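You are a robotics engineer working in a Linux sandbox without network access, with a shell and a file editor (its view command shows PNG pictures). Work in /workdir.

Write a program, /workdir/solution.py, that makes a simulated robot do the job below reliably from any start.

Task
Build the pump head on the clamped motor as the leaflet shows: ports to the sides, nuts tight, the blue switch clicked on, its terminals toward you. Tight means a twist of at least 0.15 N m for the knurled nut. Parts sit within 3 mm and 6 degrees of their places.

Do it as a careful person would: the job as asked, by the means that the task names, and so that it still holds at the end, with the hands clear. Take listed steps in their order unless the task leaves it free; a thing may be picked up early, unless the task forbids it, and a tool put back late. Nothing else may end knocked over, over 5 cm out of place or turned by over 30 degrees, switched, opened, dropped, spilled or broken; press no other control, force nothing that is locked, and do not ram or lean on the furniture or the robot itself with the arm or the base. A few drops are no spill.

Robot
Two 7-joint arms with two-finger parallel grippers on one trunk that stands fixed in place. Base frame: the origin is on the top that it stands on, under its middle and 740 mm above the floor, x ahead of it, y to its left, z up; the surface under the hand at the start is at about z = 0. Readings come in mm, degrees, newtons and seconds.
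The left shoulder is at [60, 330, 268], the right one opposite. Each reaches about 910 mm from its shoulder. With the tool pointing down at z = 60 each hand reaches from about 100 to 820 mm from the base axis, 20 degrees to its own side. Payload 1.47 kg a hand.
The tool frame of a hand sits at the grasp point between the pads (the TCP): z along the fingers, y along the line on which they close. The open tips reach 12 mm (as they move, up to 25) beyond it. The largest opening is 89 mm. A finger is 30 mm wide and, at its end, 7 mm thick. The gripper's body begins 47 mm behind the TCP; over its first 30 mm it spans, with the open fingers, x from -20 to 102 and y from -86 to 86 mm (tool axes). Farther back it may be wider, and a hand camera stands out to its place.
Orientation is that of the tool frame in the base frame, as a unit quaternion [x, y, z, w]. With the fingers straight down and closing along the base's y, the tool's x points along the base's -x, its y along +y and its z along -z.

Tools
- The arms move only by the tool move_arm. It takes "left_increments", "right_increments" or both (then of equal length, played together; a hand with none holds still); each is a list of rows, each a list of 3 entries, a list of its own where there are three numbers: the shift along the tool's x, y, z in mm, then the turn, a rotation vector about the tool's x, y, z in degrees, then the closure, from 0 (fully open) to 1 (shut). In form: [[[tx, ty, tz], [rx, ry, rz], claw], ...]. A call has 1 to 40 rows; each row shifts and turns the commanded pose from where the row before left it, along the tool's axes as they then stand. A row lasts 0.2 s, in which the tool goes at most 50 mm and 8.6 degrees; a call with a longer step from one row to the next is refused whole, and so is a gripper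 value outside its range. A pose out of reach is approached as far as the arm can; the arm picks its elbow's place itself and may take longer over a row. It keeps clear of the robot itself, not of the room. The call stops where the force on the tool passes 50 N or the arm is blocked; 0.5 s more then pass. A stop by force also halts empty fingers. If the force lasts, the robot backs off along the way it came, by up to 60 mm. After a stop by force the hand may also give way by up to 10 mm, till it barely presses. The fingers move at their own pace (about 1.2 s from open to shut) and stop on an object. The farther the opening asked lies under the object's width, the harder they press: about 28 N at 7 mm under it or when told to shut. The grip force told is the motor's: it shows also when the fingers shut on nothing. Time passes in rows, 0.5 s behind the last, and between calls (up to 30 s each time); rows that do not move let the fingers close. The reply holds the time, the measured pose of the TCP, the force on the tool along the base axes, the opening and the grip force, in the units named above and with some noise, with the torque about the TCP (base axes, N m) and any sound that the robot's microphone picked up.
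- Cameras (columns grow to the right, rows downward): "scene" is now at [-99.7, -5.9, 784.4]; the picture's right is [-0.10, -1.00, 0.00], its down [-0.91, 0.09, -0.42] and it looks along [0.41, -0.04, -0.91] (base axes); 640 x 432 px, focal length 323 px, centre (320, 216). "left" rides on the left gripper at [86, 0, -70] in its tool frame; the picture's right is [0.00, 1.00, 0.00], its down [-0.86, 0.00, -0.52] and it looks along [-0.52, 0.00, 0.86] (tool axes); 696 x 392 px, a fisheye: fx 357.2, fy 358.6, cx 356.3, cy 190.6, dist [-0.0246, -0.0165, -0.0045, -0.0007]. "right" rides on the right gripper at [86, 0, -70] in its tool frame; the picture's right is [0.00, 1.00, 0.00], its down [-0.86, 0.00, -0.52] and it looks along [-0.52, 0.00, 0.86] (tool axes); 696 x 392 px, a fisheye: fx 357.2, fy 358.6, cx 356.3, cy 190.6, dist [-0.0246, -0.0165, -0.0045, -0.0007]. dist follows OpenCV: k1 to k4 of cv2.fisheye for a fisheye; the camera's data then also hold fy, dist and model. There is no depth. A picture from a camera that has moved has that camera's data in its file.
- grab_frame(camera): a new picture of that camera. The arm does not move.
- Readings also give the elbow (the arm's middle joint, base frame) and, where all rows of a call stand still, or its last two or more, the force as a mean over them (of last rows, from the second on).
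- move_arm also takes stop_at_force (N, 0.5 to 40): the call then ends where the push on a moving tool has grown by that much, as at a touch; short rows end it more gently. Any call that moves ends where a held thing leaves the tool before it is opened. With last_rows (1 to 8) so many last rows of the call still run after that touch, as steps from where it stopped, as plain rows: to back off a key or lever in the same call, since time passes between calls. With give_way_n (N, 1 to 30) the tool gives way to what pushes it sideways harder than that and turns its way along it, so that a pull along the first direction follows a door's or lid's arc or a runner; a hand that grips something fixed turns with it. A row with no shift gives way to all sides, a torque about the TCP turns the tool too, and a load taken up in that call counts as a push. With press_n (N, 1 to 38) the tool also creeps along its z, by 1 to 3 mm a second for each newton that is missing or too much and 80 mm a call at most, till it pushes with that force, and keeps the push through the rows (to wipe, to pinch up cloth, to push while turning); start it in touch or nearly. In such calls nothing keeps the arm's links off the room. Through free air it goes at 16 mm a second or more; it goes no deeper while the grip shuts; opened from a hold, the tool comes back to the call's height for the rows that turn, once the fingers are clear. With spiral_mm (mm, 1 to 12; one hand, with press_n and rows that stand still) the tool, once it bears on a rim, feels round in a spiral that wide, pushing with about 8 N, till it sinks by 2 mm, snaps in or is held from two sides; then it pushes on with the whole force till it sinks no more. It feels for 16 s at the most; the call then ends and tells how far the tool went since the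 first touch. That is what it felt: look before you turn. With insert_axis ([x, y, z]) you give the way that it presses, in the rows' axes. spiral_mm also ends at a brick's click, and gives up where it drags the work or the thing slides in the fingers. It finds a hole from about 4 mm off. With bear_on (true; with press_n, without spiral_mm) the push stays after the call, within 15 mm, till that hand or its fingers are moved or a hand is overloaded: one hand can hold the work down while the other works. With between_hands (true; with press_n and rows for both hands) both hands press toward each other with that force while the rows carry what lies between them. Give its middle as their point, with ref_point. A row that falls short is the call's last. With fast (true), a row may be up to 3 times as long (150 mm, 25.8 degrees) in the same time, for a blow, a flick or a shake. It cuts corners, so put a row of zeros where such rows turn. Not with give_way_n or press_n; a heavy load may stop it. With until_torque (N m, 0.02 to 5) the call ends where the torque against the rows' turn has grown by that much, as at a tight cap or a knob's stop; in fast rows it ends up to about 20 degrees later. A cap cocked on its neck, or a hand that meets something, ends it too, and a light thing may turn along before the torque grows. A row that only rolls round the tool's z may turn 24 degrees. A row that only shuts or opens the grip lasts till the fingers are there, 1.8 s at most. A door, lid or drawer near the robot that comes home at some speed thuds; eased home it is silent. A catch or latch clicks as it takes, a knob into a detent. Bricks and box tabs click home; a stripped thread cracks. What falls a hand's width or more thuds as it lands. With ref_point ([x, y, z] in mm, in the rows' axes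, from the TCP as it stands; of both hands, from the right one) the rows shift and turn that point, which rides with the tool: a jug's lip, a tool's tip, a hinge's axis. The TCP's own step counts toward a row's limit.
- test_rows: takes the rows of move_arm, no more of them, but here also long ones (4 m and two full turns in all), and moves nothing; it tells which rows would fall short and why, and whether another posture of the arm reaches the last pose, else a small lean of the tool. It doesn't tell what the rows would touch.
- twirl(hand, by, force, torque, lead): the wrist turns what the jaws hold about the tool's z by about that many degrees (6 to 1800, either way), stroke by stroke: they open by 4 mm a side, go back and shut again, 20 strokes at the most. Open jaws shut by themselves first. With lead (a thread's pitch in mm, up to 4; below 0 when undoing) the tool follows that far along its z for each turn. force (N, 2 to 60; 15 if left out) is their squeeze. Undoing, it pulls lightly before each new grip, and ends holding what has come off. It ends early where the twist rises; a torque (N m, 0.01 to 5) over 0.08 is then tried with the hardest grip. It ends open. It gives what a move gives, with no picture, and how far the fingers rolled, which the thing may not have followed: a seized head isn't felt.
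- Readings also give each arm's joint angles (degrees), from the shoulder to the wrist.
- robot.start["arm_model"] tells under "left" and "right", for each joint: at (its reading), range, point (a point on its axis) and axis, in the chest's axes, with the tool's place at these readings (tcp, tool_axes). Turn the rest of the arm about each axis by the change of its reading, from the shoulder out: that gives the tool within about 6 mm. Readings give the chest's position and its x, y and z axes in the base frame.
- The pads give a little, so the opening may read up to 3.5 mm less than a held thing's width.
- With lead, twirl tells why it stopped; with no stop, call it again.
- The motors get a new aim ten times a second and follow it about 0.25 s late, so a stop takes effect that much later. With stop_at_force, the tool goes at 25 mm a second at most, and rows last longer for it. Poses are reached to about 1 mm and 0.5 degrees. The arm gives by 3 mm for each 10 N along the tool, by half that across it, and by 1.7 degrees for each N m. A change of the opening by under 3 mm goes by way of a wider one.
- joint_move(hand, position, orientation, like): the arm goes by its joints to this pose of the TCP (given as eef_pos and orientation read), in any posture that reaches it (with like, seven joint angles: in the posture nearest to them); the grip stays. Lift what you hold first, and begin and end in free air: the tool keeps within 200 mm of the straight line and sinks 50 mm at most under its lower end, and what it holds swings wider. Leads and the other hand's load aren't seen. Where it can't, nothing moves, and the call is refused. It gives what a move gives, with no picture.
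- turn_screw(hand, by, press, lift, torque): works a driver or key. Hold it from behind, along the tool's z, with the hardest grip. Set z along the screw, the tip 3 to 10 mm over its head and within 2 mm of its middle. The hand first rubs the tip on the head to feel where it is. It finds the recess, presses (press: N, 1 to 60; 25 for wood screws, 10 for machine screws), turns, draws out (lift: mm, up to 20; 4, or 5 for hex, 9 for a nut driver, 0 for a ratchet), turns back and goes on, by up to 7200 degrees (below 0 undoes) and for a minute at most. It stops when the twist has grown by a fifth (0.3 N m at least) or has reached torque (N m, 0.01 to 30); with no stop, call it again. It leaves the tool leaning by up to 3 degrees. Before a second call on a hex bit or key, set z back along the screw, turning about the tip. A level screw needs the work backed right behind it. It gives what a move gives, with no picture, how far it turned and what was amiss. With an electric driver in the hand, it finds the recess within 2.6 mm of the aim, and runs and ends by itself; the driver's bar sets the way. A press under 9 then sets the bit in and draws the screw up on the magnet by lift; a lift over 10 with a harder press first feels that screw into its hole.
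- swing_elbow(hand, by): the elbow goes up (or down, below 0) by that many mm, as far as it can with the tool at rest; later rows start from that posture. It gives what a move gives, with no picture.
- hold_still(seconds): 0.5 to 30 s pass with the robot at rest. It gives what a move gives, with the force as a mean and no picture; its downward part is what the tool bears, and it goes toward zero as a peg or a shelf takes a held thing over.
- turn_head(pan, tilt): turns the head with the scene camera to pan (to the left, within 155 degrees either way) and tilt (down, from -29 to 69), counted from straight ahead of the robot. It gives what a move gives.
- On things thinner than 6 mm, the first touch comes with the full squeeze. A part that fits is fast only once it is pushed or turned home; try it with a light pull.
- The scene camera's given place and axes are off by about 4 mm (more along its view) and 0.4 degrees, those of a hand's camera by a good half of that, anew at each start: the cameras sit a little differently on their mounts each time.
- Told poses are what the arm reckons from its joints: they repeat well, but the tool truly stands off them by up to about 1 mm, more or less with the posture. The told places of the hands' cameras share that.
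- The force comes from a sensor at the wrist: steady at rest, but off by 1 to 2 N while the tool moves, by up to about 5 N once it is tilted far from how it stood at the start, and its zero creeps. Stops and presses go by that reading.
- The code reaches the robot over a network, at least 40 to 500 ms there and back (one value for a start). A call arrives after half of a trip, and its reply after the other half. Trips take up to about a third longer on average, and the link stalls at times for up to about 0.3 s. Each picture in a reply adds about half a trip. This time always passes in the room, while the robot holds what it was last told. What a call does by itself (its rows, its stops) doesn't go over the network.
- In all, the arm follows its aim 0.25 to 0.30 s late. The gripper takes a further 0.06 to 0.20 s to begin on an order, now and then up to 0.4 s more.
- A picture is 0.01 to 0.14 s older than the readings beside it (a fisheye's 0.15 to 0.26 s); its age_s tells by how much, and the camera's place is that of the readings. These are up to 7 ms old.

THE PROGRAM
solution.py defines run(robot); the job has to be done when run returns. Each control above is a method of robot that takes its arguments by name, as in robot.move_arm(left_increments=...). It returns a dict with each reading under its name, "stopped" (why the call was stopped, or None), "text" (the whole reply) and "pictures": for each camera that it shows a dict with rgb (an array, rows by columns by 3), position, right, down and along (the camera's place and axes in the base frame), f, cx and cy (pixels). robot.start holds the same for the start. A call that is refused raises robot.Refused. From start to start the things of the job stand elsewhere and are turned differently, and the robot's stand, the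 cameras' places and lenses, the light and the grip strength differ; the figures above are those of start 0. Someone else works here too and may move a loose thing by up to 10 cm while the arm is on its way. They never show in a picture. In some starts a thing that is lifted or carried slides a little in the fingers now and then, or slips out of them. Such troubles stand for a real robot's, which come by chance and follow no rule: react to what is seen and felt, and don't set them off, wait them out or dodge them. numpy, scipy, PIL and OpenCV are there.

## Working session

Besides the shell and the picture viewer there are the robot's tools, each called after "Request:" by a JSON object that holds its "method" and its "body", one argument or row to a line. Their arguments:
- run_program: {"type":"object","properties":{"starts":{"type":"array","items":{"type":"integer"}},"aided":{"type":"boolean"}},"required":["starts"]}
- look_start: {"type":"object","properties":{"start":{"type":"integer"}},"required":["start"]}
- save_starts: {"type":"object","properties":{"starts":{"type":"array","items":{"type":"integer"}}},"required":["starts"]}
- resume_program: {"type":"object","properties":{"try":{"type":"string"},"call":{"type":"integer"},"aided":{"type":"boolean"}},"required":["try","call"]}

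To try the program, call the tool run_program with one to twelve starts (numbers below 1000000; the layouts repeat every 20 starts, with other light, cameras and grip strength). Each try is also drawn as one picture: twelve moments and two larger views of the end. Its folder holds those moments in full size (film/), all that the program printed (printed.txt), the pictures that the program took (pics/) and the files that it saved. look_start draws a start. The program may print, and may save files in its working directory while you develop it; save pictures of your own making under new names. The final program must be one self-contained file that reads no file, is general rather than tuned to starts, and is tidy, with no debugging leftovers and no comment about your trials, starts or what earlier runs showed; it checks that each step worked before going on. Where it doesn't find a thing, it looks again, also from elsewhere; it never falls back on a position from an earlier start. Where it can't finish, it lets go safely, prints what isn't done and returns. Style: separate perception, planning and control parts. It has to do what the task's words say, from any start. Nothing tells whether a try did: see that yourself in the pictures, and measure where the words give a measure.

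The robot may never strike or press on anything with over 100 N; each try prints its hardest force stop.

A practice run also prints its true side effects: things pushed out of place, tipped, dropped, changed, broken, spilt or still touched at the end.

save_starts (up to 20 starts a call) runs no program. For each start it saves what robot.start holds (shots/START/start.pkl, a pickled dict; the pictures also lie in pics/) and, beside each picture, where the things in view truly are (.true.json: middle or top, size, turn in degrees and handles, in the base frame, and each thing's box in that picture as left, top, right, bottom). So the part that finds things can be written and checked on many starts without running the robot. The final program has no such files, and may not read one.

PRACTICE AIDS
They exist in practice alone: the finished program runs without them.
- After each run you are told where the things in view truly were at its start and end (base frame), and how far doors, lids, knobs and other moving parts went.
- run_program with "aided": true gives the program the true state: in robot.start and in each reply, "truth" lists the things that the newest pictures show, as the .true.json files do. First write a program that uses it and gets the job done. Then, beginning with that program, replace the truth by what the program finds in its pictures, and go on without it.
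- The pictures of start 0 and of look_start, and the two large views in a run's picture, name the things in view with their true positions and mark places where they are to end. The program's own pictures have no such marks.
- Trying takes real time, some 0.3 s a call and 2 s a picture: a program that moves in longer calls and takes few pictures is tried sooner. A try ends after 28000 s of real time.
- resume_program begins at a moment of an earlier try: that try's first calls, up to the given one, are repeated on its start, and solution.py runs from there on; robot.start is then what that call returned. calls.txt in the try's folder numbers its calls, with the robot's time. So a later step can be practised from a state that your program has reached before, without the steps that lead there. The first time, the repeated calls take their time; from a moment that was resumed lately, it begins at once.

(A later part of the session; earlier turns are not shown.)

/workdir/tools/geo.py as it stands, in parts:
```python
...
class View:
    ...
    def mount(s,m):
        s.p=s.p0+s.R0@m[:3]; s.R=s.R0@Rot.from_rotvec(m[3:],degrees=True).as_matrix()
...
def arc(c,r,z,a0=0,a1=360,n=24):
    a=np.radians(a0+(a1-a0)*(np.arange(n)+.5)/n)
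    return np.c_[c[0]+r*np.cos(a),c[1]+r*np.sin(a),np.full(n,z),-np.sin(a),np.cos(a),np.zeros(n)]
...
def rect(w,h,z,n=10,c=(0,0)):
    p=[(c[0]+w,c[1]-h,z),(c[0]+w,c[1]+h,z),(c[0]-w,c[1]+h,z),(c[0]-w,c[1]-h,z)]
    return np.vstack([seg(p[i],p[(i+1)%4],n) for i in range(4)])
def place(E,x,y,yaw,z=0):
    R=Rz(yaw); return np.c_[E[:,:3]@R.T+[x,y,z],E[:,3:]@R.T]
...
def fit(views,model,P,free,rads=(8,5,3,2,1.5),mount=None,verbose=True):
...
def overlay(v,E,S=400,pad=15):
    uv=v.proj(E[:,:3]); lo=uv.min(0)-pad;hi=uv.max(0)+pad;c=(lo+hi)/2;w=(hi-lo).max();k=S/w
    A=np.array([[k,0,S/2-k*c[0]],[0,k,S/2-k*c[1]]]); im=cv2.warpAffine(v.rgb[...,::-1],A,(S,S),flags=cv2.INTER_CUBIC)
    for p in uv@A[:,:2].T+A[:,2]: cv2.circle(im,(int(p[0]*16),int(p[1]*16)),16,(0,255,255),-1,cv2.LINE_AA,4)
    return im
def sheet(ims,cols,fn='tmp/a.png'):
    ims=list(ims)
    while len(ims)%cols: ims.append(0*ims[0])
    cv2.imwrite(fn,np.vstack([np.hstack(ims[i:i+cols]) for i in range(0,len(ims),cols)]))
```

Request:
{"method": "run_program", "body": {
  "starts": [100,101,102,103,104,105],
  "aided": true
}}

```text
start 100: the program ran to its end; ended at 35 s after 30 calls; force stops 0; side effects: none; picture: runs/014_start100/film.png
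truly, at the start (base frame, mm): cam bearing middle [101.0, -18.0, 6.0], turned 143.0 degrees; drive housing middle [204.0, 135.0, 12.0], turned -158.0 degrees; pump diaphragm middle [173.0, 268.0, 6.0], turned -128.0 degrees; valve plate middle [310.0, 276.0, 6.0], turned 47.0 degrees; check valve middle [302.0, -425.0, 9.0], turned 67.0 degrees; check valve middle [225.0, -105.0, 9.0], turned 86.0 degrees; check valve middle [317.0, -191.0, 9.0], turned -58.0 degrees; head cover middle [200.0, -203.0, 12.0], turned -49.0 degrees; knurled nut middle [397.0, -333.0, 11.0], turned -174.0 degrees; knurled nut middle [237.0, -356.0, 11.0], turned -78.0 degrees; knurled nut middle [428.0, -249.0, 11.0], turned -178.0 degrees; pressure switch middle [332.0, 74.0, 13.0], turned 25.0 degrees; leaflet middle [512.0, 3.0, 133.0], turned -98.0 degrees; check valves carton middle [600.0, -500.0, 30.0], turned -94.0 degrees
truly, at the end (base frame, mm): cam bearing middle [101.0, -18.0, 6.0], turned 143.0 degrees; drive housing middle [204.0, 135.0, 12.0], turned -158.0 degrees; pump diaphragm middle [173.0, 268.0, 6.0], turned -128.0 degrees; valve plate middle [310.0, 276.0, 6.0], turned 47.0 degrees; check valve middle [302.0, -425.0, 9.0], turned 67.0 degrees; check valve middle [225.0, -105.0, 9.0], turned 86.0 degrees; check valve middle [317.0, -191.0, 9.0], turned -58.0 degrees; head cover middle [200.0, -203.0, 12.0], turned -49.0 degrees; knurled nut middle [397.0, -333.0, 11.0], turned -174.0 degrees; knurled nut middle [237.0, -356.0, 11.0], turned -78.0 degrees; knurled nut middle [428.0, -249.0, 11.0], turned -178.0 degrees; pressure switch middle [332.0, 74.0, 13.0], turned 25.0 degrees; diaphragms carton middle [590.0, 480.0, 40.0], turned -87.0 degrees; check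 valves carton middle [600.0, -500.0, 30.0], turned -94.0 degrees
home t 3.6 real 3 pos [332.7, 429.3, 319.4] err [0. 0. 0.] [0. 0. 0.] F [-0.1, 0.1, 0.2] gap 88.8 g 0.1 q [-13.0, -37.6, -4.9, 134.7, -3.1, 82.5, 3.4]
[]
home t 7.3 real 6 pos [332.7, -429.1, 319.8] err [0. 0. 0.] [0. 0. 0.] F [0.0, -0.3, -0.3] gap 88.8 g 0.0 q [-13.7, -37.5, -4.5, 134.5, -2.7, 82.7, 3.0]
[]
survey t 10.3 real 11 pos [282.2, 430.2, 266.8] err [-0.1  0.2  1.1] [-0.03  0.04  0.11] F [0.0, 0.0, 0.0] gap 88.8 g 0.1 q [-15.3, -82.9, -19.0, 169.8, -8.3, 63.3, -20.8]
survey t 12.7 real 16 pos [244.1, 429.5, 301.4] err [ 0.1 -0.5  1.4] [0.11 0.34 0.11] F [0.1, 0.2, -0.1] gap 88.8 g 0.1 q [-11.3, -56.2, -10.0, 146.1, -8.4, 89.9, -16.8]
survey t 17.6 real 21 pos [244.0, 139.8, 301.6] err [ 0.  -0.2  1.6] [-0.11  0.23  0.11] F [-0.1, 0.1, -0.2] gap 88.8 g 0.0 q [3.6, -50.5, 27.6, 139.5, 21.2, 87.9, 21.2]
survey t 20.0 real 25 pos [282.2, 139.2, 267.5] err [-0.1 -0.8  1.8] [-0.06  0.15  0.22] F [0.1, 0.0, -0.2] gap 88.8 g 0.0 q [9.2, -71.9, 38.9, 160.5, 24.1, 59.0, 25.4]
home t 22.0 real 27 pos [331.9, 429.4, 319.9] err [0. 0. 0.] [0. 0. 0.] F [0.0, -0.1, -0.2] gap 88.8 g 0.0 q [-12.3, -37.5, -5.5, 134.5, -3.4, 82.9, 3.9]
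[]
survey t 24.9 real 31 pos [282.2, -430.2, 265.9] err [-0.1 -0.2  0.2] [-0.22  0.15 -0.06] F [0.0, -0.1, 0.0] gap 88.8 g 0.1 q [-15.7, -82.7, -18.6, 170.0, -7.9, 63.2, -21.3]
survey t 27.3 real 35 pos [244.1, -429.7, 300.6] err [0.1 0.3 0.6] [-0.11 -0.   -0.11] F [0.2, 0.0, -0.2] gap 88.8 g 0.1 q [-11.9, -56.5, -9.7, 146.5, -8.2, 89.6, -17.2]
survey t 30.6 real 39 pos [243.2, -140.0, 300.5] err [-0.8  0.   0.5] [-0.11  0.   -0.11] F [0.2, -0.1, -0.4] gap 88.8 g 0.1 q [4.2, -50.7, 27.6, 139.9, 20.9, 87.6, 21.6]
survey t 33.0 real 42 pos [282.0, -139.7, 266.3] err [-0.3  0.3  0.6] [-0.22  0.15 -0.06] F [-0.1, 0.0, 0.0] gap 88.8 g 0.1 q [9.0, -72.3, 39.3, 160.7, 24.4, 59.0, 25.1]
home t 35.0 real 44 pos [332.8, -429.5, 320.0] err [0. 0. 0.] [0. 0. 0.] F [0.3, 0.0, -0.3] gap 88.8 g 0.1 q [-12.2, -37.4, -5.6, 134.4, -3.4, 82.8, 3.8]
[]
real 44.972787380218506 from 1798036075.324369

start 101: the program ran to its end; ended at 37 s after 30 calls; force stops 0; side effects: none; picture: runs/014_start101/film.png
truly, at the start (base frame, mm): cam bearing middle [197.0, 170.0, 6.0], turned -38.0 degrees; drive housing middle [217.0, 290.0, 12.0], turned -9.0 degrees; pump diaphragm middle [406.0, 257.0, 6.0], turned 77.0 degrees; valve plate middle [268.0, 401.0, 6.0], turned 125.0 degrees; check valve middle [440.0, 80.0, 9.0], turned 68.0 degrees; check valve middle [121.0, -82.0, 9.0], turned -45.0 degrees; check valve middle [445.0, 6.0, 9.0], turned 16.0 degrees; head cover middle [167.0, 52.0, 12.0], turned -103.0 degrees; knurled nut middle [316.0, -179.0, 11.0], turned -24.0 degrees; knurled nut middle [75.0, -207.0, 11.0], turned -94.0 degrees; knurled nut middle [271.0, -66.0, 11.0], turned 89.0 degrees; pressure switch middle [243.0, -208.0, 13.0],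 turned 12.0 degrees; leaflet middle [583.0, 147.0, 133.0], turned -92.0 degrees; diaphragms carton middle [690.0, 630.0, 40.0], turned -87.0 degrees
truly, at the end (base frame, mm): cam bearing middle [197.0, 170.0, 6.0], turned -38.0 degrees; drive housing middle [217.0, 290.0, 12.0], turned -9.0 degrees; pump diaphragm middle [406.0, 257.0, 6.0], turned 77.0 degrees; valve plate middle [268.0, 401.0, 6.0], turned 125.0 degrees; check valve middle [440.0, 80.0, 9.0], turned 68.0 degrees; check valve middle [445.0, 6.0, 9.0], turned 16.0 degrees; head cover middle [167.0, 52.0, 12.0], turned -103.0 degrees; knurled nut middle [316.0, -179.0, 11.0], turned -24.0 degrees; knurled nut middle [75.0, -207.0, 11.0], turned -94.0 degrees; knurled nut middle [271.0, -66.0, 11.0], turned 89.0 degrees; pressure switch middle [243.0, -208.0, 13.0], turned 12.0 degrees; leaflet middle [583.0, 147.0, 133.0], turned -92.0 degrees
home t 3.7 real 3 pos [332.5, 428.8, 319.8] err [0. 0. 0.] [0. 0. 0.] F [0.0, -0.1, -0.1] gap 88.9 g 0.1 q [-13.6, -37.6, -4.6, 134.6, -2.8, 82.7, 3.4]
[]
home t 7.5 real 6 pos [332.3, -429.1, 320.0] err [0. 0. 0.] [0. 0. 0.] F [0.2, 0.1, -0.3] gap 88.9 g 0.1 q [-13.8, -37.5, -4.4, 134.6, -2.7, 82.8, 3.0]
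[]
survey t 10.9 real 12 pos [282.3, 430.5, 266.5] err [-0.   0.5  0.8] [ 0.14  0.26 -0.08] F [-0.1, -0.3, 0.1] gap 88.9 g 0.0 q [-15.4, -82.4, -18.7, 169.7, -8.0, 63.2, -21.3]
survey t 13.9 real 17 pos [244.3, 431.0, 301.0] err [0.3 1.  1. ] [ 0.11 -0.   -0.11] F [-0.1, -0.1, 0.0] gap 88.9 g 0.0 q [-11.8, -56.3, -10.0, 146.3, -8.4, 89.5, -17.4]
survey t 17.6 real 21 pos [242.6, 140.6, 300.4] err [-1.4  0.6  0.4] [-0.11  0.23  0.  ] F [-0.2, 0.0, 0.1] gap 88.9 g 0.2 q [4.4, -50.7, 27.3, 140.0, 20.9, 87.7, 21.5]
survey t 20.4 real 25 pos [281.0, 140.3, 266.6] err [-1.3  0.3  0.9] [-0.11  0.51 -0.03] F [0.0, -0.1, -0.3] gap 88.9 g 0.0 q [9.2, -72.4, 38.7, 160.7, 24.5, 59.4, 24.8]
home t 22.5 real 27 pos [332.6, 429.9, 320.4] err [0. 0. 0.] [0. 0. 0.] F [0.2, -0.6, 0.1] gap 88.9 g 0.0 q [-12.1, -37.3, -5.8, 134.2, -3.3, 83.1, 3.5]
[]
survey t 25.6 real 31 pos [282.4, -430.1, 265.8] err [ 0.1 -0.1  0.1] [ 0.03  0.26 -0.11] F [0.2, -0.5, -0.3] gap 88.9 g 0.0 q [-15.8, -82.5, -18.5, 169.9, -7.7, 63.1, -21.2]
survey t 28.4 real 35 pos [244.2, -429.8, 300.1] err [0.2 0.2 0.1] [-0.11  0.11  0.11] F [-0.1, -0.1, -0.2] gap 88.9 g 0.0 q [-12.0, -56.3, -9.7, 146.5, -8.2, 89.5, -17.4]
survey t 32.1 real 39 pos [243.5, -139.9, 299.6] err [-0.5  0.1 -0.4] [0.11 0.11 0.  ] F [0.0, -0.1, -0.2] gap 88.9 g 0.0 q [4.2, -50.6, 27.5, 140.0, 21.0, 87.5, 21.4]
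survey t 34.8 real 42 pos [282.5, -140.1, 265.6] err [ 0.2 -0.1 -0.1] [ 0.06  0.26 -0.22] F [0.1, -0.4, -0.6] gap 88.9 g 0.0 q [9.0, -72.1, 39.1, 160.8, 24.6, 58.9, 24.8]
home t 36.9 real 43 pos [332.6, -429.5, 319.8] err [0. 0. 0.] [0. 0. 0.] F [0.3, 0.0, -0.2] gap 88.9 g 0.1 q [-12.3, -37.2, -5.7, 134.3, -3.2, 83.0, 3.6]
[]
real 44.50266695022583 from 1798036099.6577725

start 102: the program ran to its end; ended at 35 s after 30 calls; force stops 0; side effects: none; picture: runs/014_start102/film.png
truly, at the start (base frame, mm): cam bearing middle [203.0, 125.0, 6.0], turned -92.0 degrees; drive housing middle [279.0, 321.0, 12.0], turned -76.0 degrees; pump diaphragm middle [155.0, 470.0, 6.0], turned -122.0 degrees; valve plate middle [388.0, 314.0, 6.0], turned -5.0 degrees; check valve middle [402.0, -258.0, 9.0], turned 73.0 degrees; check valve middle [420.0, 119.0, 9.0], turned -144.0 degrees; check valve middle [401.0, -150.0, 9.0], turned -1.0 degrees; head cover middle [200.0, -9.0, 12.0], turned 102.0 degrees; knurled nut middle [149.0, -141.0, 11.0], turned 139.0 degrees; knurled nut middle [323.0, -173.0, 11.0], turned -39.0 degrees; knurled nut middle [414.0, -198.0, 11.0], turned 49.0 degrees; pressure switch middle [353.0, 46.0, 13.0], turned -67.0 degrees; leaflet middle [600.0, 114.0, 133.0], turned -104.0 degrees
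truly, at the end (base frame, mm): cam bearing middle [203.0, 125.0, 6.0], turned -92.0 degrees; drive housing middle [279.0, 321.0, 12.0], turned -76.0 degrees; pump diaphragm middle [155.0, 470.0, 6.0], turned -122.0 degrees; valve plate middle [388.0, 314.0, 6.0], turned -5.0 degrees; check valve middle [402.0, -258.0, 9.0], turned 73.0 degrees; check valve middle [420.0, 119.0, 9.0], turned -144.0 degrees; check valve middle [401.0, -150.0, 9.0], turned -1.0 degrees; head cover middle [200.0, -9.0, 12.0], turned 102.0 degrees; knurled nut middle [149.0, -141.0, 11.0], turned 139.0 degrees; knurled nut middle [323.0, -173.0, 11.0], turned -39.0 degrees; knurled nut middle [414.0, -198.0, 11.0], turned 49.0 degrees; pressure switch middle [353.0, 46.0, 13.0], turned -67.0 degrees
home t 3.5 real 3 pos [332.5, 429.6, 319.9] err [0. 0. 0.] [0. 0. 0.] F [-0.5, -0.4, -0.1] gap 88.8 g 0.1 q [-13.6, -37.5, -4.7, 134.6, -2.8, 82.7, 3.0]
[]
home t 7.2 real 6 pos [332.5, -429.7, 319.8] err [0. 0. 0.] [0. 0. 0.] F [-0.1, 0.2, -0.3] gap 88.8 g 0.1 q [-13.6, -37.6, -4.7, 134.6, -2.7, 82.7, 3.2]
[]
survey t 10.3 real 12 pos [281.8, 429.7, 265.9] err [-0.5 -0.3  0.2] [-0.03  0.15  0.11] F [0.1, -0.2, 0.0] gap 88.8 g 0.1 q [-15.6, -82.9, -18.6, 170.0, -7.9, 63.3, -21.0]
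survey t 12.8 real 16 pos [243.8, 428.9, 301.0] err [-0.2 -1.1  1. ] [0.23 0.34 0.23] F [-0.3, -0.1, 0.0] gap 88.8 g 0.0 q [-11.8, -56.2, -9.6, 146.2, -8.2, 89.9, -17.0]
survey t 16.3 real 20 pos [243.5, 139.2, 300.0] err [-0.5 -0.8  0. ] [0.11 0.34 0.23] F [-0.2, 0.0, 0.1] gap 88.8 g 0.0 q [4.3, -50.2, 27.6, 139.7, 20.8, 87.6, 21.9]
survey t 18.8 real 25 pos [281.8, 139.0, 265.5] err [-0.5 -1.  -0.2] [0.3  0.26 0.2 ] F [0.0, 0.1, -0.1] gap 88.8 g 0.0 q [9.1, -71.8, 39.4, 160.5, 24.2, 59.0, 25.3]
home t 20.9 real 27 pos [332.8, 429.6, 319.7] err [0. 0. 0.] [0. 0. 0.] F [-0.2, 0.1, 0.0] gap 88.8 g 0.2 q [-12.0, -37.6, -5.8, 134.6, -3.4, 82.7, 3.8]
[]
survey t 23.8 real 31 pos [282.2, -429.7, 265.9] err [-0.1  0.3  0.2] [0.08 0.4  0.14] F [-0.2, -0.1, 0.2] gap 88.8 g 0.0 q [-15.4, -82.4, -18.7, 169.7, -7.9, 63.4, -21.2]
survey t 26.4 real 34 pos [243.7, -430.0, 300.8] err [-0.3  0.   0.8] [-0.11  0.34  0.11] F [0.2, -0.3, -0.3] gap 88.8 g 0.0 q [-11.8, -56.2, -9.9, 146.3, -8.4, 89.8, -17.3]
survey t 29.8 real 39 pos [241.8, -139.7, 300.0] err [-2.2  0.3  0. ] [-0.11  0.34  0.11] F [-0.1, -0.4, 0.2] gap 88.8 g 0.1 q [4.4, -50.6, 27.5, 139.9, 20.9, 87.7, 21.6]
survey t 32.4 real 43 pos [280.5, -139.7, 266.0] err [-1.8  0.3  0.3] [0.05 0.4  0.25] F [-0.4, -0.2, 0.2] gap 88.8 g 0.2 q [9.3, -72.3, 39.0, 160.8, 24.5, 59.3, 24.8]
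home t 34.5 real 44 pos [332.4, -429.9, 319.9] err [0. 0. 0.] [0. 0. 0.] F [-0.3, 0.0, 0.3] gap 88.8 g 0.0 q [-12.3, -37.5, -5.7, 134.4, -3.4, 82.9, 3.5]
[]
real 45.7273952960968 from 1798036074.1678157

start 103: the program ran to its end; ended at 39 s after 30 calls; force stops 0; side effects: none; picture: runs/014_start103/film.png
truly, at the start (base frame, mm): cam bearing middle [185.0, 308.0, 6.0], turned -179.0 degrees; drive housing middle [275.0, 82.0, 12.0], turned -99.0 degrees; pump diaphragm middle [408.0, 46.0, 6.0], turned -135.0 degrees; valve plate middle [368.0, 230.0, 6.0], turned -165.0 degrees; check valve middle [418.0, -141.0, 9.0], turned -48.0 degrees; check valve middle [491.0, -255.0, 9.0], turned 170.0 degrees; check valve middle [538.0, -364.0, 9.0], turned -135.0 degrees; head cover middle [228.0, -215.0, 12.0], turned -41.0 degrees; knurled nut middle [190.0, -382.0, 11.0], turned -61.0 degrees; knurled nut middle [200.0, -53.0, 11.0], turned 131.0 degrees; knurled nut middle [358.0, -208.0, 11.0], turned 15.0 degrees; pressure switch middle [389.0, -534.0, 13.0], turned 9.0 degrees; leaflet middle [595.0, 51.0, 133.0], turned -87.0 degrees
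truly, at the end (base frame, mm): cam bearing middle [185.0, 308.0, 6.0], turned -179.0 degrees; drive housing middle [275.0, 82.0, 12.0], turned -99.0 degrees; pump diaphragm middle [408.0, 46.0, 6.0], turned -135.0 degrees; valve plate middle [368.0, 230.0, 6.0], turned -165.0 degrees; check valve middle [418.0, -141.0, 9.0], turned -48.0 degrees; check valve middle [491.0, -255.0, 9.0], turned 170.0 degrees; check valve middle [538.0, -364.0, 9.0], turned -135.0 degrees; head cover middle [228.0, -215.0, 12.0], turned -41.0 degrees; knurled nut middle [190.0, -382.0, 11.0], turned -61.0 degrees; knurled nut middle [200.0, -53.0, 11.0], turned 131.0 degrees; knurled nut middle [358.0, -208.0, 11.0], turned 15.0 degrees; pressure switch middle [389.0, -534.0, 13.0], turned 9.0 degrees
home t 3.8 real 3 pos [332.5, 429.3, 320.0] err [0. 0. 0.] [0. 0. 0.] F [-0.1, -0.3, 0.2] gap 88.7 g 0.0 q [-12.5, -37.5, -5.4, 134.5, -3.2, 82.8, 3.5]
[]
home t 7.4 real 6 pos [332.4, -429.1, 320.3] err [0. 0. 0.] [0. 0. 0.] F [0.1, 0.0, -0.2] gap 88.7 g 0.2 q [-12.9, -37.6, -5.0, 134.6, -3.1, 82.8, 3.5]
[]
survey t 10.8 real 13 pos [282.0, 430.5, 266.1] err [-0.3  0.5  0.4] [-0.03  0.26  0.11] F [-0.1, -0.1, 0.1] gap 88.7 g 0.0 q [-15.6, -82.6, -18.6, 169.8, -7.9, 63.3, -21.1]
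survey t 15.2 real 19 pos [244.4, 429.6, 300.7] err [ 0.4 -0.4  0.7] [0.34 0.23 0.23] F [0.0, 0.0, 0.0] gap 88.7 g 0.0 q [-12.0, -56.2, -9.5, 146.4, -8.3, 89.6, -17.0]
survey t 18.9 real 24 pos [244.1, 140.1, 299.6] err [ 0.1  0.1 -0.4] [0.23 0.34 0.23] F [0.0, 0.2, -0.1] gap 88.7 g 0.0 q [4.2, -50.2, 27.6, 139.8, 20.8, 87.5, 21.8]
survey t 21.9 real 28 pos [282.7, 140.3, 265.3] err [ 0.4  0.3 -0.4] [ 0.14  0.15 -0.08] F [-0.1, 0.2, 0.0] gap 88.7 g 0.0 q [9.0, -72.0, 39.2, 160.8, 24.4, 58.8, 24.9]
home t 24.2 real 29 pos [332.4, 429.5, 320.2] err [0. 0. 0.] [0. 0. 0.] F [0.0, -0.1, -0.1] gap 88.7 g 0.2 q [-12.2, -37.5, -5.7, 134.4, -3.3, 82.9, 3.8]
[]
survey t 27.2 real 34 pos [282.8, -430.3, 265.6] err [ 0.5 -0.3 -0.1] [ 0.25  0.15 -0.05] F [0.4, 0.1, 0.2] gap 88.7 g 0.1 q [-15.2, -82.7, -19.3, 169.9, -8.4, 63.1, -20.8]
survey t 30.0 real 39 pos [244.4, -430.2, 299.9] err [ 0.4 -0.2 -0.1] [ 0.   -0.11 -0.23] F [0.1, -0.2, -0.3] gap 88.7 g 0.0 q [-11.4, -56.5, -10.2, 146.6, -8.5, 89.4, -16.8]
survey t 33.6 real 43 pos [243.5, -140.0, 299.4] err [-0.5  0.  -0.6] [ 0.11  0.11 -0.11] F [0.0, -0.1, 0.1] gap 88.7 g 0.0 q [3.8, -50.7, 27.7, 140.0, 21.3, 87.5, 21.3]
survey t 36.4 real 48 pos [282.3, -140.2, 265.5] err [-0.  -0.2 -0.2] [-0.06  0.04  0.22] F [0.3, -0.2, -0.2] gap 88.7 g 0.0 q [9.7, -72.2, 38.9, 161.1, 24.1, 58.5, 25.1]
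home t 38.5 real 49 pos [332.7, -429.5, 319.9] err [0. 0. 0.] [0. 0. 0.] F [0.3, -0.2, -0.3] gap 88.7 g 0.2 q [-12.2, -37.4, -5.8, 134.4, -3.3, 82.9, 3.5]
[]
real 50.27526092529297 from 1798036075.2328029

start 104: the program ran to its end; ended at 37 s after 30 calls; force stops 0; side effects: none; picture: runs/014_start104/film.png
truly, at the start (base frame, mm): cam bearing middle [401.0, 66.0, 6.0], turned -123.0 degrees; drive housing middle [299.0, 303.0, 12.0], turned 141.0 degrees; pump diaphragm middle [49.0, 213.0, 6.0], turned 121.0 degrees; valve plate middle [302.0, 523.0, 6.0], turned -125.0 degrees; check valve middle [412.0, 11.0, 9.0], turned -38.0 degrees; check valve middle [370.0, -243.0, 9.0], turned -17.0 degrees; check valve middle [402.0, -185.0, 9.0], turned 104.0 degrees; head cover middle [294.0, -151.0, 12.0], turned -35.0 degrees; knurled nut middle [33.0, -130.0, 11.0], turned -179.0 degrees; knurled nut middle [53.0, -87.0, 11.0], turned -143.0 degrees; knurled nut middle [277.0, 55.0, 11.0], turned 72.0 degrees; pressure switch middle [125.0, -123.0, 13.0], turned -107.0 degrees; leaflet middle [563.0, 161.0, 133.0], turned -84.0 degrees
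truly, at the end (base frame, mm): cam bearing middle [401.0, 66.0, 6.0], turned -123.0 degrees; drive housing middle [299.0, 303.0, 12.0], turned 141.0 degrees; pump diaphragm middle [49.0, 213.0, 6.0], turned 121.0 degrees; valve plate middle [302.0, 523.0, 6.0], turned -125.0 degrees; check valve middle [412.0, 11.0, 9.0], turned -38.0 degrees; check valve middle [370.0, -243.0, 9.0], turned -17.0 degrees; check valve middle [402.0, -185.0, 9.0], turned 104.0 degrees; head cover middle [294.0, -151.0, 12.0], turned -35.0 degrees; knurled nut middle [33.0, -130.0, 11.0], turned -179.0 degrees; knurled nut middle [53.0, -87.0, 11.0], turned -143.0 degrees; knurled nut middle [277.0, 55.0, 11.0], turned 72.0 degrees; pressure switch middle [125.0, -123.0, 13.0], turned -107.0 degrees; leaflet middle [563.0, 161.0, 133.0], turned -84.0 degrees; check valves carton middle [650.0, -350.0, 30.0], turned -94.0 degrees
home t 3.8 real 3 pos [332.3, 429.4, 320.1] err [0. 0. 0.] [0. 0. 0.] F [-0.1, 0.1, 0.2] gap 88.8 g 0.0 q [-13.4, -37.4, -4.7, 134.5, -3.0, 82.9, 3.2]
[]
home t 7.6 real 6 pos [332.1, -429.0, 320.1] err [0. 0. 0.] [0. 0. 0.] F [0.2, -0.3, 0.3] gap 88.8 g 0.1 q [-13.8, -37.4, -4.4, 134.5, -2.7, 82.9, 3.1]
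[]
survey t 10.9 real 13 pos [282.8, 429.9, 265.2] err [ 0.5 -0.1 -0.5] [-0.03  0.04  0.11] F [0.6, 0.2, 0.6] gap 88.8 g 0.1 q [-15.5, -82.8, -18.9, 170.1, -8.1, 62.9, -20.9]
survey t 13.6 real 17 pos [244.4, 430.0, 300.2] err [0.4 0.  0.2] [-0.11  0.   -0.34] F [0.1, -0.2, -0.1] gap 88.8 g 0.0 q [-11.5, -56.4, -10.2, 146.5, -8.4, 89.5, -17.4]
survey t 17.3 real 22 pos [244.2, 139.9, 299.9] err [ 0.2 -0.1 -0.1] [-0.11  0.   -0.23] F [0.0, 0.0, 0.0] gap 88.8 g 0.0 q [3.7, -50.8, 27.7, 140.0, 21.2, 87.5, 20.9]
survey t 20.0 real 26 pos [282.4, 140.0, 266.0] err [0.1 0.  0.3] [-0.22  0.15 -0.06] F [0.7, 0.5, 0.6] gap 88.8 g 0.0 q [9.4, -72.2, 38.9, 161.0, 24.4, 58.6, 25.0]
home t 22.0 real 28 pos [332.3, 429.8, 320.1] err [0. 0. 0.] [0. 0. 0.] F [0.2, 0.3, 0.1] gap 88.8 g 0.0 q [-12.1, -37.6, -5.9, 134.5, -3.3, 82.8, 3.3]
[]
survey t 25.1 real 32 pos [282.6, -430.6, 265.5] err [ 0.3 -0.6 -0.2] [0.22 0.04 0.06] F [0.6, 0.2, -0.1] gap 88.8 g 0.1 q [-15.7, -82.4, -19.0, 169.9, -7.7, 63.0, -21.6]
survey t 27.8 real 36 pos [244.7, -430.2, 300.3] err [ 0.7 -0.2  0.3] [-0.    0.23  0.11] F [0.3, 0.0, -0.2] gap 88.8 g 0.1 q [-12.0, -56.0, -9.8, 146.3, -8.2, 89.6, -17.5]
survey t 31.5 real 42 pos [243.6, -140.8, 299.4] err [-0.4 -0.8 -0.6] [0.   0.34 0.11] F [0.2, 0.1, 0.1] gap 88.8 g 0.2 q [4.2, -50.5, 27.4, 140.0, 20.9, 87.5, 21.3]
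survey t 34.3 real 45 pos [281.6, -140.6, 265.6] err [-0.7 -0.6 -0.1] [ 0.14  0.15 -0.08] F [0.3, 0.1, 0.1] gap 88.8 g 0.0 q [9.2, -72.5, 38.9, 161.0, 24.7, 59.0, 24.7]
home t 36.3 real 47 pos [332.3, -429.6, 320.3] err [0. 0. 0.] [0. 0. 0.] F [-0.1, 0.4, 0.1] gap 88.8 g 0.0 q [-12.0, -37.5, -5.8, 134.4, -3.4, 82.9, 3.9]
[]
real 48.37357449531555 from 1798036075.172008

start 105: the program ran to its end; ended at 106 s after 55 calls; force stops 0; side effects: ph switch is still touched; picture: runs/014_start105/film.png
truly, at the start (base frame, mm): cam bearing middle [319.0, -155.0, 6.0], turned 66.0 degrees; drive housing middle [211.0, 63.0, 12.0], turned -48.0 degrees; pump diaphragm middle [367.0, 222.0, 6.0], turned 142.0 degrees; valve plate middle [509.0, 217.0, 6.0], turned 136.0 degrees; check valve middle [303.0, 78.0, 9.0], turned -85.0 degrees; check valve middle [184.0, -312.0, 9.0], turned -82.0 degrees; check valve middle [287.0, -202.0, 9.0], turned 28.0 degrees; head cover middle [398.0, -453.0, 12.0], turned -80.0 degrees; knurled nut middle [113.0, -95.0, 11.0], turned -157.0 degrees; knurled nut middle [197.0, -184.0, 11.0], turned 110.0 degrees; knurled nut middle [470.0, -282.0, 11.0], turned -58.0 degrees; pressure switch middle [265.0, -508.0, 13.0], turned -57.0 degrees; leaflet middle [623.0, -102.0, 133.0], turned -94.0 degrees
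truly, at the end (base frame, mm): cam bearing middle [319.0, -155.0, 6.0], turned 66.0 degrees; drive housing middle [211.0, 63.0, 12.0], turned -48.0 degrees; pump diaphragm middle [367.0, 222.0, 6.0], turned 142.0 degrees; valve plate middle [509.0, 217.0, 6.0], turned 136.0 degrees; check valve middle [303.0, 78.0, 9.0], turned -85.0 degrees; check valve middle [184.0, -312.0, 9.0], turned -82.0 degrees; check valve middle [287.0, -202.0, 9.0], turned 28.0 degrees; head cover middle [398.0, -451.0, 12.0], turned -80.0 degrees; knurled nut middle [113.0, -95.0, 11.0], turned -157.0 degrees; knurled nut middle [197.0, -184.0, 11.0], turned 110.0 degrees; knurled nut middle [470.0, -282.0, 11.0], turned -58.0 degrees; pressure switch middle [386.0, -454.0, 47.0], turned -80.0 degrees; check valves carton middle [700.0, -550.0, 30.0], turned -94.0 degrees; leaflet middle [623.0, -102.0, 133.0], turned -94.0 degrees
sked; the commanded pose now lies on the row's line, as far along as the tool got"] ['chest position', 'chest axes', 'head pan, tilt', 'stopped in row 11 (right hand)', 'truth', 'pictures']
[{'name': 'pressure switch', 'centre': [387.0, -454.0, 32.0], 'size': [34.0, 35.0, 26.0], 'yaw': -80.0, 'tilt': 9, 'foot_top_z': [17.0, 48.0]}] [{'name': 'head cover', 'centre': [401.0, -452.0, 12.0], 'size': [96.0, 70.0, 24.0], 'yaw': -80.0, 'tilt': 0, 'foot_top_z': [0.0, 24.0]}]
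STOPPED ["stopped in row 13 (right hand): the force on the tool changed by as much as was asked; the commanded pose now lies on the row's line, as far along as the tool got"]
push t 96.6 real 120 pos [390.6, -453.1, 57.2] err [0. 0. 0.] [0. 0. 0.] F [-1.2, 0.1, 6.0] gap 27.9 g 28.3 q [-20.0, -1.8, -0.2, 151.6, -1.4, 31.6, 60.8]
28 bottom 19.111476609404036 ["stopped in row 13 (right hand): the force on the tool changed by as much as was asked; the commanded pose now lies on the row's line, as far along as the tool got"] ['chest position', 'chest axes', 'head pan, tilt', 'stopped in row 13 (right hand)', 'truth', 'pictures']
[{'name': 'pressure switch', 'centre': [387.0, -454.0, 32.0], 'size': [34.0, 35.0, 26.0], 'yaw': -80.0, 'tilt': 9, 'foot_top_z': [17.0, 48.0]}] [{'name': 'head cover', 'centre': [400.0, -451.0, 12.0], 'size': [96.0, 70.0, 24.0], 'yaw': -80.0, 'tilt': 0, 'foot_top_z': [0.0, 24.0]}]
push t 101.1 real 129 pos [392.8, -453.7, 56.8] err [ 2.2 -0.6 13.6] [-0.25  0.06  0.  ] F [-9.2, 4.1, 35.5] gap 27.6 g 28.0 q [-19.9, -1.3, -0.2, 151.1, -1.7, 31.6, 61.1]
36 bottom 5.111476609404036 [] ["right joints allow a turn about the tool's z of", 'chest position', 'chest axes', 'head pan, tilt', 'truth', 'pictures']
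[{'name': 'pressure switch', 'centre': [389.0, -455.0, 32.0], 'size': [34.0, 35.0, 26.0], 'yaw': -80.0, 'tilt': 8, 'foot_top_z': [16.0, 47.0]}] [{'name': 'head cover', 'centre': [401.0, -452.0, 12.0], 'size': [96.0, 70.0, 24.0], 'yaw': -80.0, 'tilt': 0, 'foot_top_z': [0.0, 24.0]}]
pull t 104.8 real 136 pos [390.2, -452.9, 72.6] err [-0.4  0.2 -0.6] [ 0.04 -0.48  0.  ] F [-0.1, -0.3, -0.3] gap 27.9 g 27.6 q [-19.9, -4.9, -0.3, 151.6, -0.8, 34.2, 60.2]
[]
[{'name': 'pressure switch', 'centre': [386.0, -454.0, 47.0], 'size': [34.0, 35.0, 26.0], 'yaw': -80.0, 'tilt': 9, 'foot_top_z': [32.0, 63.0]}] [{'name': 'head cover', 'centre': [398.0, -451.0, 12.0], 'size': [96.0, 70.0, 24.0], 'yaw': -80.0, 'tilt': 0, 'foot_top_z': [0.0, 24.0]}]
real 137.67259573936462 from 1798036097.6924725
```

```bash
cd /workdir; ls runs; tail -qn1 runs/*start10?/printed.txt
```

```text
002_start3
003_start3
004_start3
005_start3
006_start3
007_start3
008_start3
009_start3
010_start3
011_start3
012_start3
013_start3
014_start100
014_start101
014_start102
014_start103
014_start104
014_start105
real 44.972787380218506 from 1798036075.324369
real 44.50266695022583 from 1798036099.6577725
real 45.7273952960968 from 1798036074.1678157
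real 50.27526092529297 from 1798036075.2328029
real 48.37357449531555 from 1798036075.172008
real 137.67259573936462 from 1798036097.6924725
```

```bash
cd /workdir
grep -v "^survey\|^home\|^\[\]\|STOPPED" runs/014_start105/printed.txt | cut -c1-260 | head -16
python3 - <<'E'
import sys; sys.path.insert(0,'tools')
from geo import *
o=pickle.load(open('runs/014_start105/closeups.pkl','rb'))
ims=[]
for t,p,r in o:
    if t.startswith('sw'):
        print(t,[ (x['centre'],x['yaw'],x['tilt']) for x in r['truth'] if x['name']=='pressure switch'] if isinstance(r['truth'],list) else '')
        ims.append(cv2.resize(p['rgb'][130:340,250:460,::-1],None,fx=1.6,fy=1.6,interpolation=cv2.INTER_CUBIC))
sheet(ims,4)
E
```

```text
{'name': 'pressure switch', 'centre': [265.0, -508.0, 13.0], 'size': [34.0, 35.0, 26.0], 'yaw': -57.0, 'tilt': 0, 'foot_top_z': [0.0, 26.0]} {'name': 'head cover', 'centre': [398.0, -453.0, 12.0], 'size': [96.0, 70.0, 24.0], 'yaw': -80.0, 'tilt': 0, 'foot_top_
grip t 56.4 real 60 pos [268.4, -506.1, 38.2] err [-0.4 -0.6  0.1] [-0.36  0.06  0.13] F [0.2, 0.0, 1.6] gap 27.9 g 27.5 q [-27.1, -13.5, -15.3, 168.7, -9.3, 24.4, 23.3]
low t 68.4 real 74 pos [390.4, -454.6, 60.3] err [0. 0. 0.] [0. 0. 0.] F [-0.3, -0.3, 0.8] gap 27.9 g 27.8 q [-20.8, -3.0, 0.3, 152.7, -0.7, 30.3, 59.9]
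bottom 22.21147660940403
spiral t 86.0 real 102 pos [391.3, -452.5, 57.2] err [0. 0. 0.] [0. 0. 0.] F [-1.2, 1.6, 9.6] gap 27.9 g 27.8 q [-20.2, -2.0, 0.1, 151.9, -1.6, 31.1, 60.1]
bottom 19.111476609404036 ['the right tool went since the first touch: [-0.3, 2.4, -2.6]']
push t 88.4 real 105 pos [390.9, -452.7, 57.2] err [0. 0. 0.] [0. 0. 0.] F [-0.7, 0.0, 3.9] gap 27.9 g 28.0 q [-20.1, -1.8, 0.1, 151.5, -1.7, 31.7, 61.3]
12 bottom 19.111476609404036 ["stopped in row 7 (right hand): the force on the tool changed by as much as was asked; the commanded pose now lies on the row's line, as far along as the tool got"] ['chest position', 'chest axes', 'head pan, tilt', 'stopped in ro
[{'name': 'pressure switch', 'centre': [387.0, -454.0, 32.0], 'size': [34.0, 35.0, 26.0], 'yaw': -80.0, 'tilt': 9, 'foot_top_z': [17.0, 48.0]}] [{'name': 'head cover', 'centre': [400.0, -451.0, 12.0], 'size': [96.0, 70.0, 24.0], 'yaw': -80.0, 'tilt': 0, 'foot_
push t 92.3 real 112 pos [391.3, -453.2, 57.4] err [0. 0. 0.] [0. 0. 0.] F [0.6, -0.5, 3.3] gap 27.9 g 28.1 q [-20.1, -1.8, 0.0, 151.6, -1.5, 31.4, 61.0]
20 bottom 19.311476609404032 ["stopped in row 11 (right hand): the force on the tool changed by as much as was asked; the commanded pose now lies on the row's line, as far along as the tool got"] ['chest position', 'chest axes', 'head pan, tilt', 'stopped in r
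[{'name': 'pressure switch', 'centre': [387.0, -454.0, 32.0], 'size': [34.0, 35.0, 26.0], 'yaw': -80.0, 'tilt': 9, 'foot_top_z': [17.0, 48.0]}] [{'name': 'head cover', 'centre': [401.0, -452.0, 12.0], 'size': [96.0, 70.0, 24.0], 'yaw': -80.0, 'tilt': 0, 'foot_
push t 96.6 real 120 pos [390.6, -453.1, 57.2] err [0. 0. 0.] [0. 0. 0.] F [-1.2, 0.1, 6.0] gap 27.9 g 28.3 q [-20.0, -1.8, -0.2, 151.6, -1.4, 31.6, 60.8]
28 bottom 19.111476609404036 ["stopped in row 13 (right hand): the force on the tool changed by as much as was asked; the commanded pose now lies on the row's line, as far along as the tool got"] ['chest position', 'chest axes', 'head pan, tilt', 'stopped in r
[{'name': 'pressure switch', 'centre': [387.0, -454.0, 32.0], 'size': [34.0, 35.0, 26.0], 'yaw': -80.0, 'tilt': 9, 'foot_top_z': [17.0, 48.0]}] [{'name': 'head cover', 'centre': [400.0, -451.0, 12.0], 'size': [96.0, 70.0, 24.0], 'yaw': -80.0, 'tilt': 0, 'foot_
push t 101.1 real 129 pos [392.8, -453.7, 56.8] err [ 2.2 -0.6 13.6] [-0.25  0.06  0.  ] F [-9.2, 4.1, 35.5] gap 27.6 g 28.0 q [-19.9, -1.3, -0.2, 151.1, -1.7, 31.6, 61.1]
sw pre [([265.0, -508.0, 13.0], -57.0, 0)]
sw held [([266.0, -508.0, 72.0], -57.0, 11)]
sw hover [([387.0, -456.0, 44.0], -80.0, 11)]
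sw pushed [([387.0, -454.0, 32.0], -80.0, 9)]
sw pushed [([387.0, -454.0, 32.0], -80.0, 9)]
sw pushed [([387.0, -454.0, 32.0], -80.0, 9)]
sw pushed [([389.0, -455.0, 32.0], -80.0, 8)]
sw pulled [([386.0, -454.0, 47.0], -80.0, 9)]
```

View /workdir/tmp/a.png

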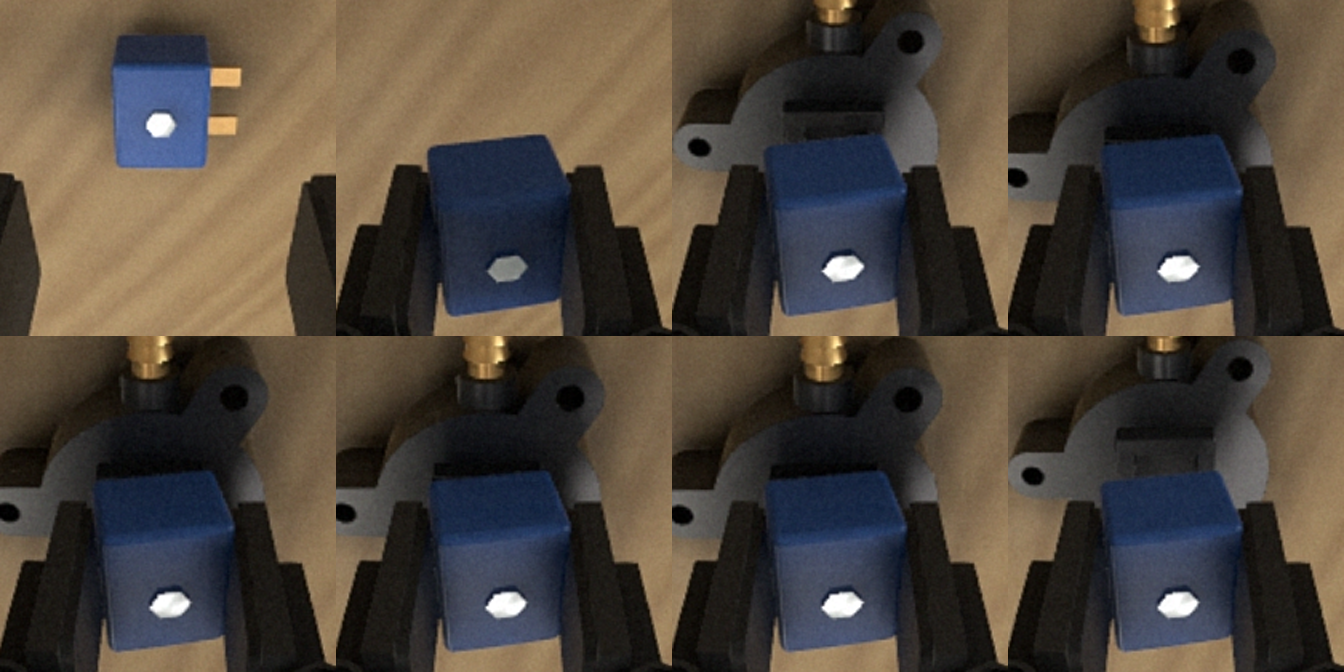

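```bash
cd /workdir && python3 - <<'E'
import sys; sys.path.insert(0,'tools')
from geo import *
V4=[View(p) for t,p,r in pickle.load(open('runs/004_start3/closeups.pkl','rb'))]
P,m=pickle.load(open('tmp/cal3R.pkl','rb'))
print(len(V4))
def sw(P,v): return place(np.vstack([rect(P['w'],P['h'],P['z'])]+[rect(4.5,P['tw'],P['tz'],4,(-P['tx'],s*P['ty'])) for s in (1,-1)]+[arc((0,0),P['hr'],P['hz'],n=10)]),P['x'],P['y'],P['yaw'])
P=dict(x=389,y=-530,yaw=98.5,w=13,h=17,z=25,tw=2.5,tz=13,tx=17.5,ty=7.5,hr=3.7,hz=26)
P,_=fit(V4[31:37],sw,P,list(P),rads=(4,3,2,1.5),mount=m)
ims=[]
for v in V4[31:39]:
    v.mount(m)
    E=np.vstack([sw(P,v),place(np.vstack([rect(13,17,6,5),rect(7,10,0,3)]),P['x'],P['y'],P['yaw'])])
    ims.append(overlay(v,E,S=330,pad=8))
sheet(ims,4)
E
```

```text
39
{'x': 388.94, 'y': -530.21, 'yaw': 98.74, 'w': 12.86, 'h': 16.84, 'z': 24.9, 'tw': 3.19, 'tz': 15.48, 'tx': 17.74, 'ty': 8.03, 'hr': 3.71, 'hz': 28.15} [-0.75  1.49 -1.17  0.02  0.39  0.11] mad 0.268
```

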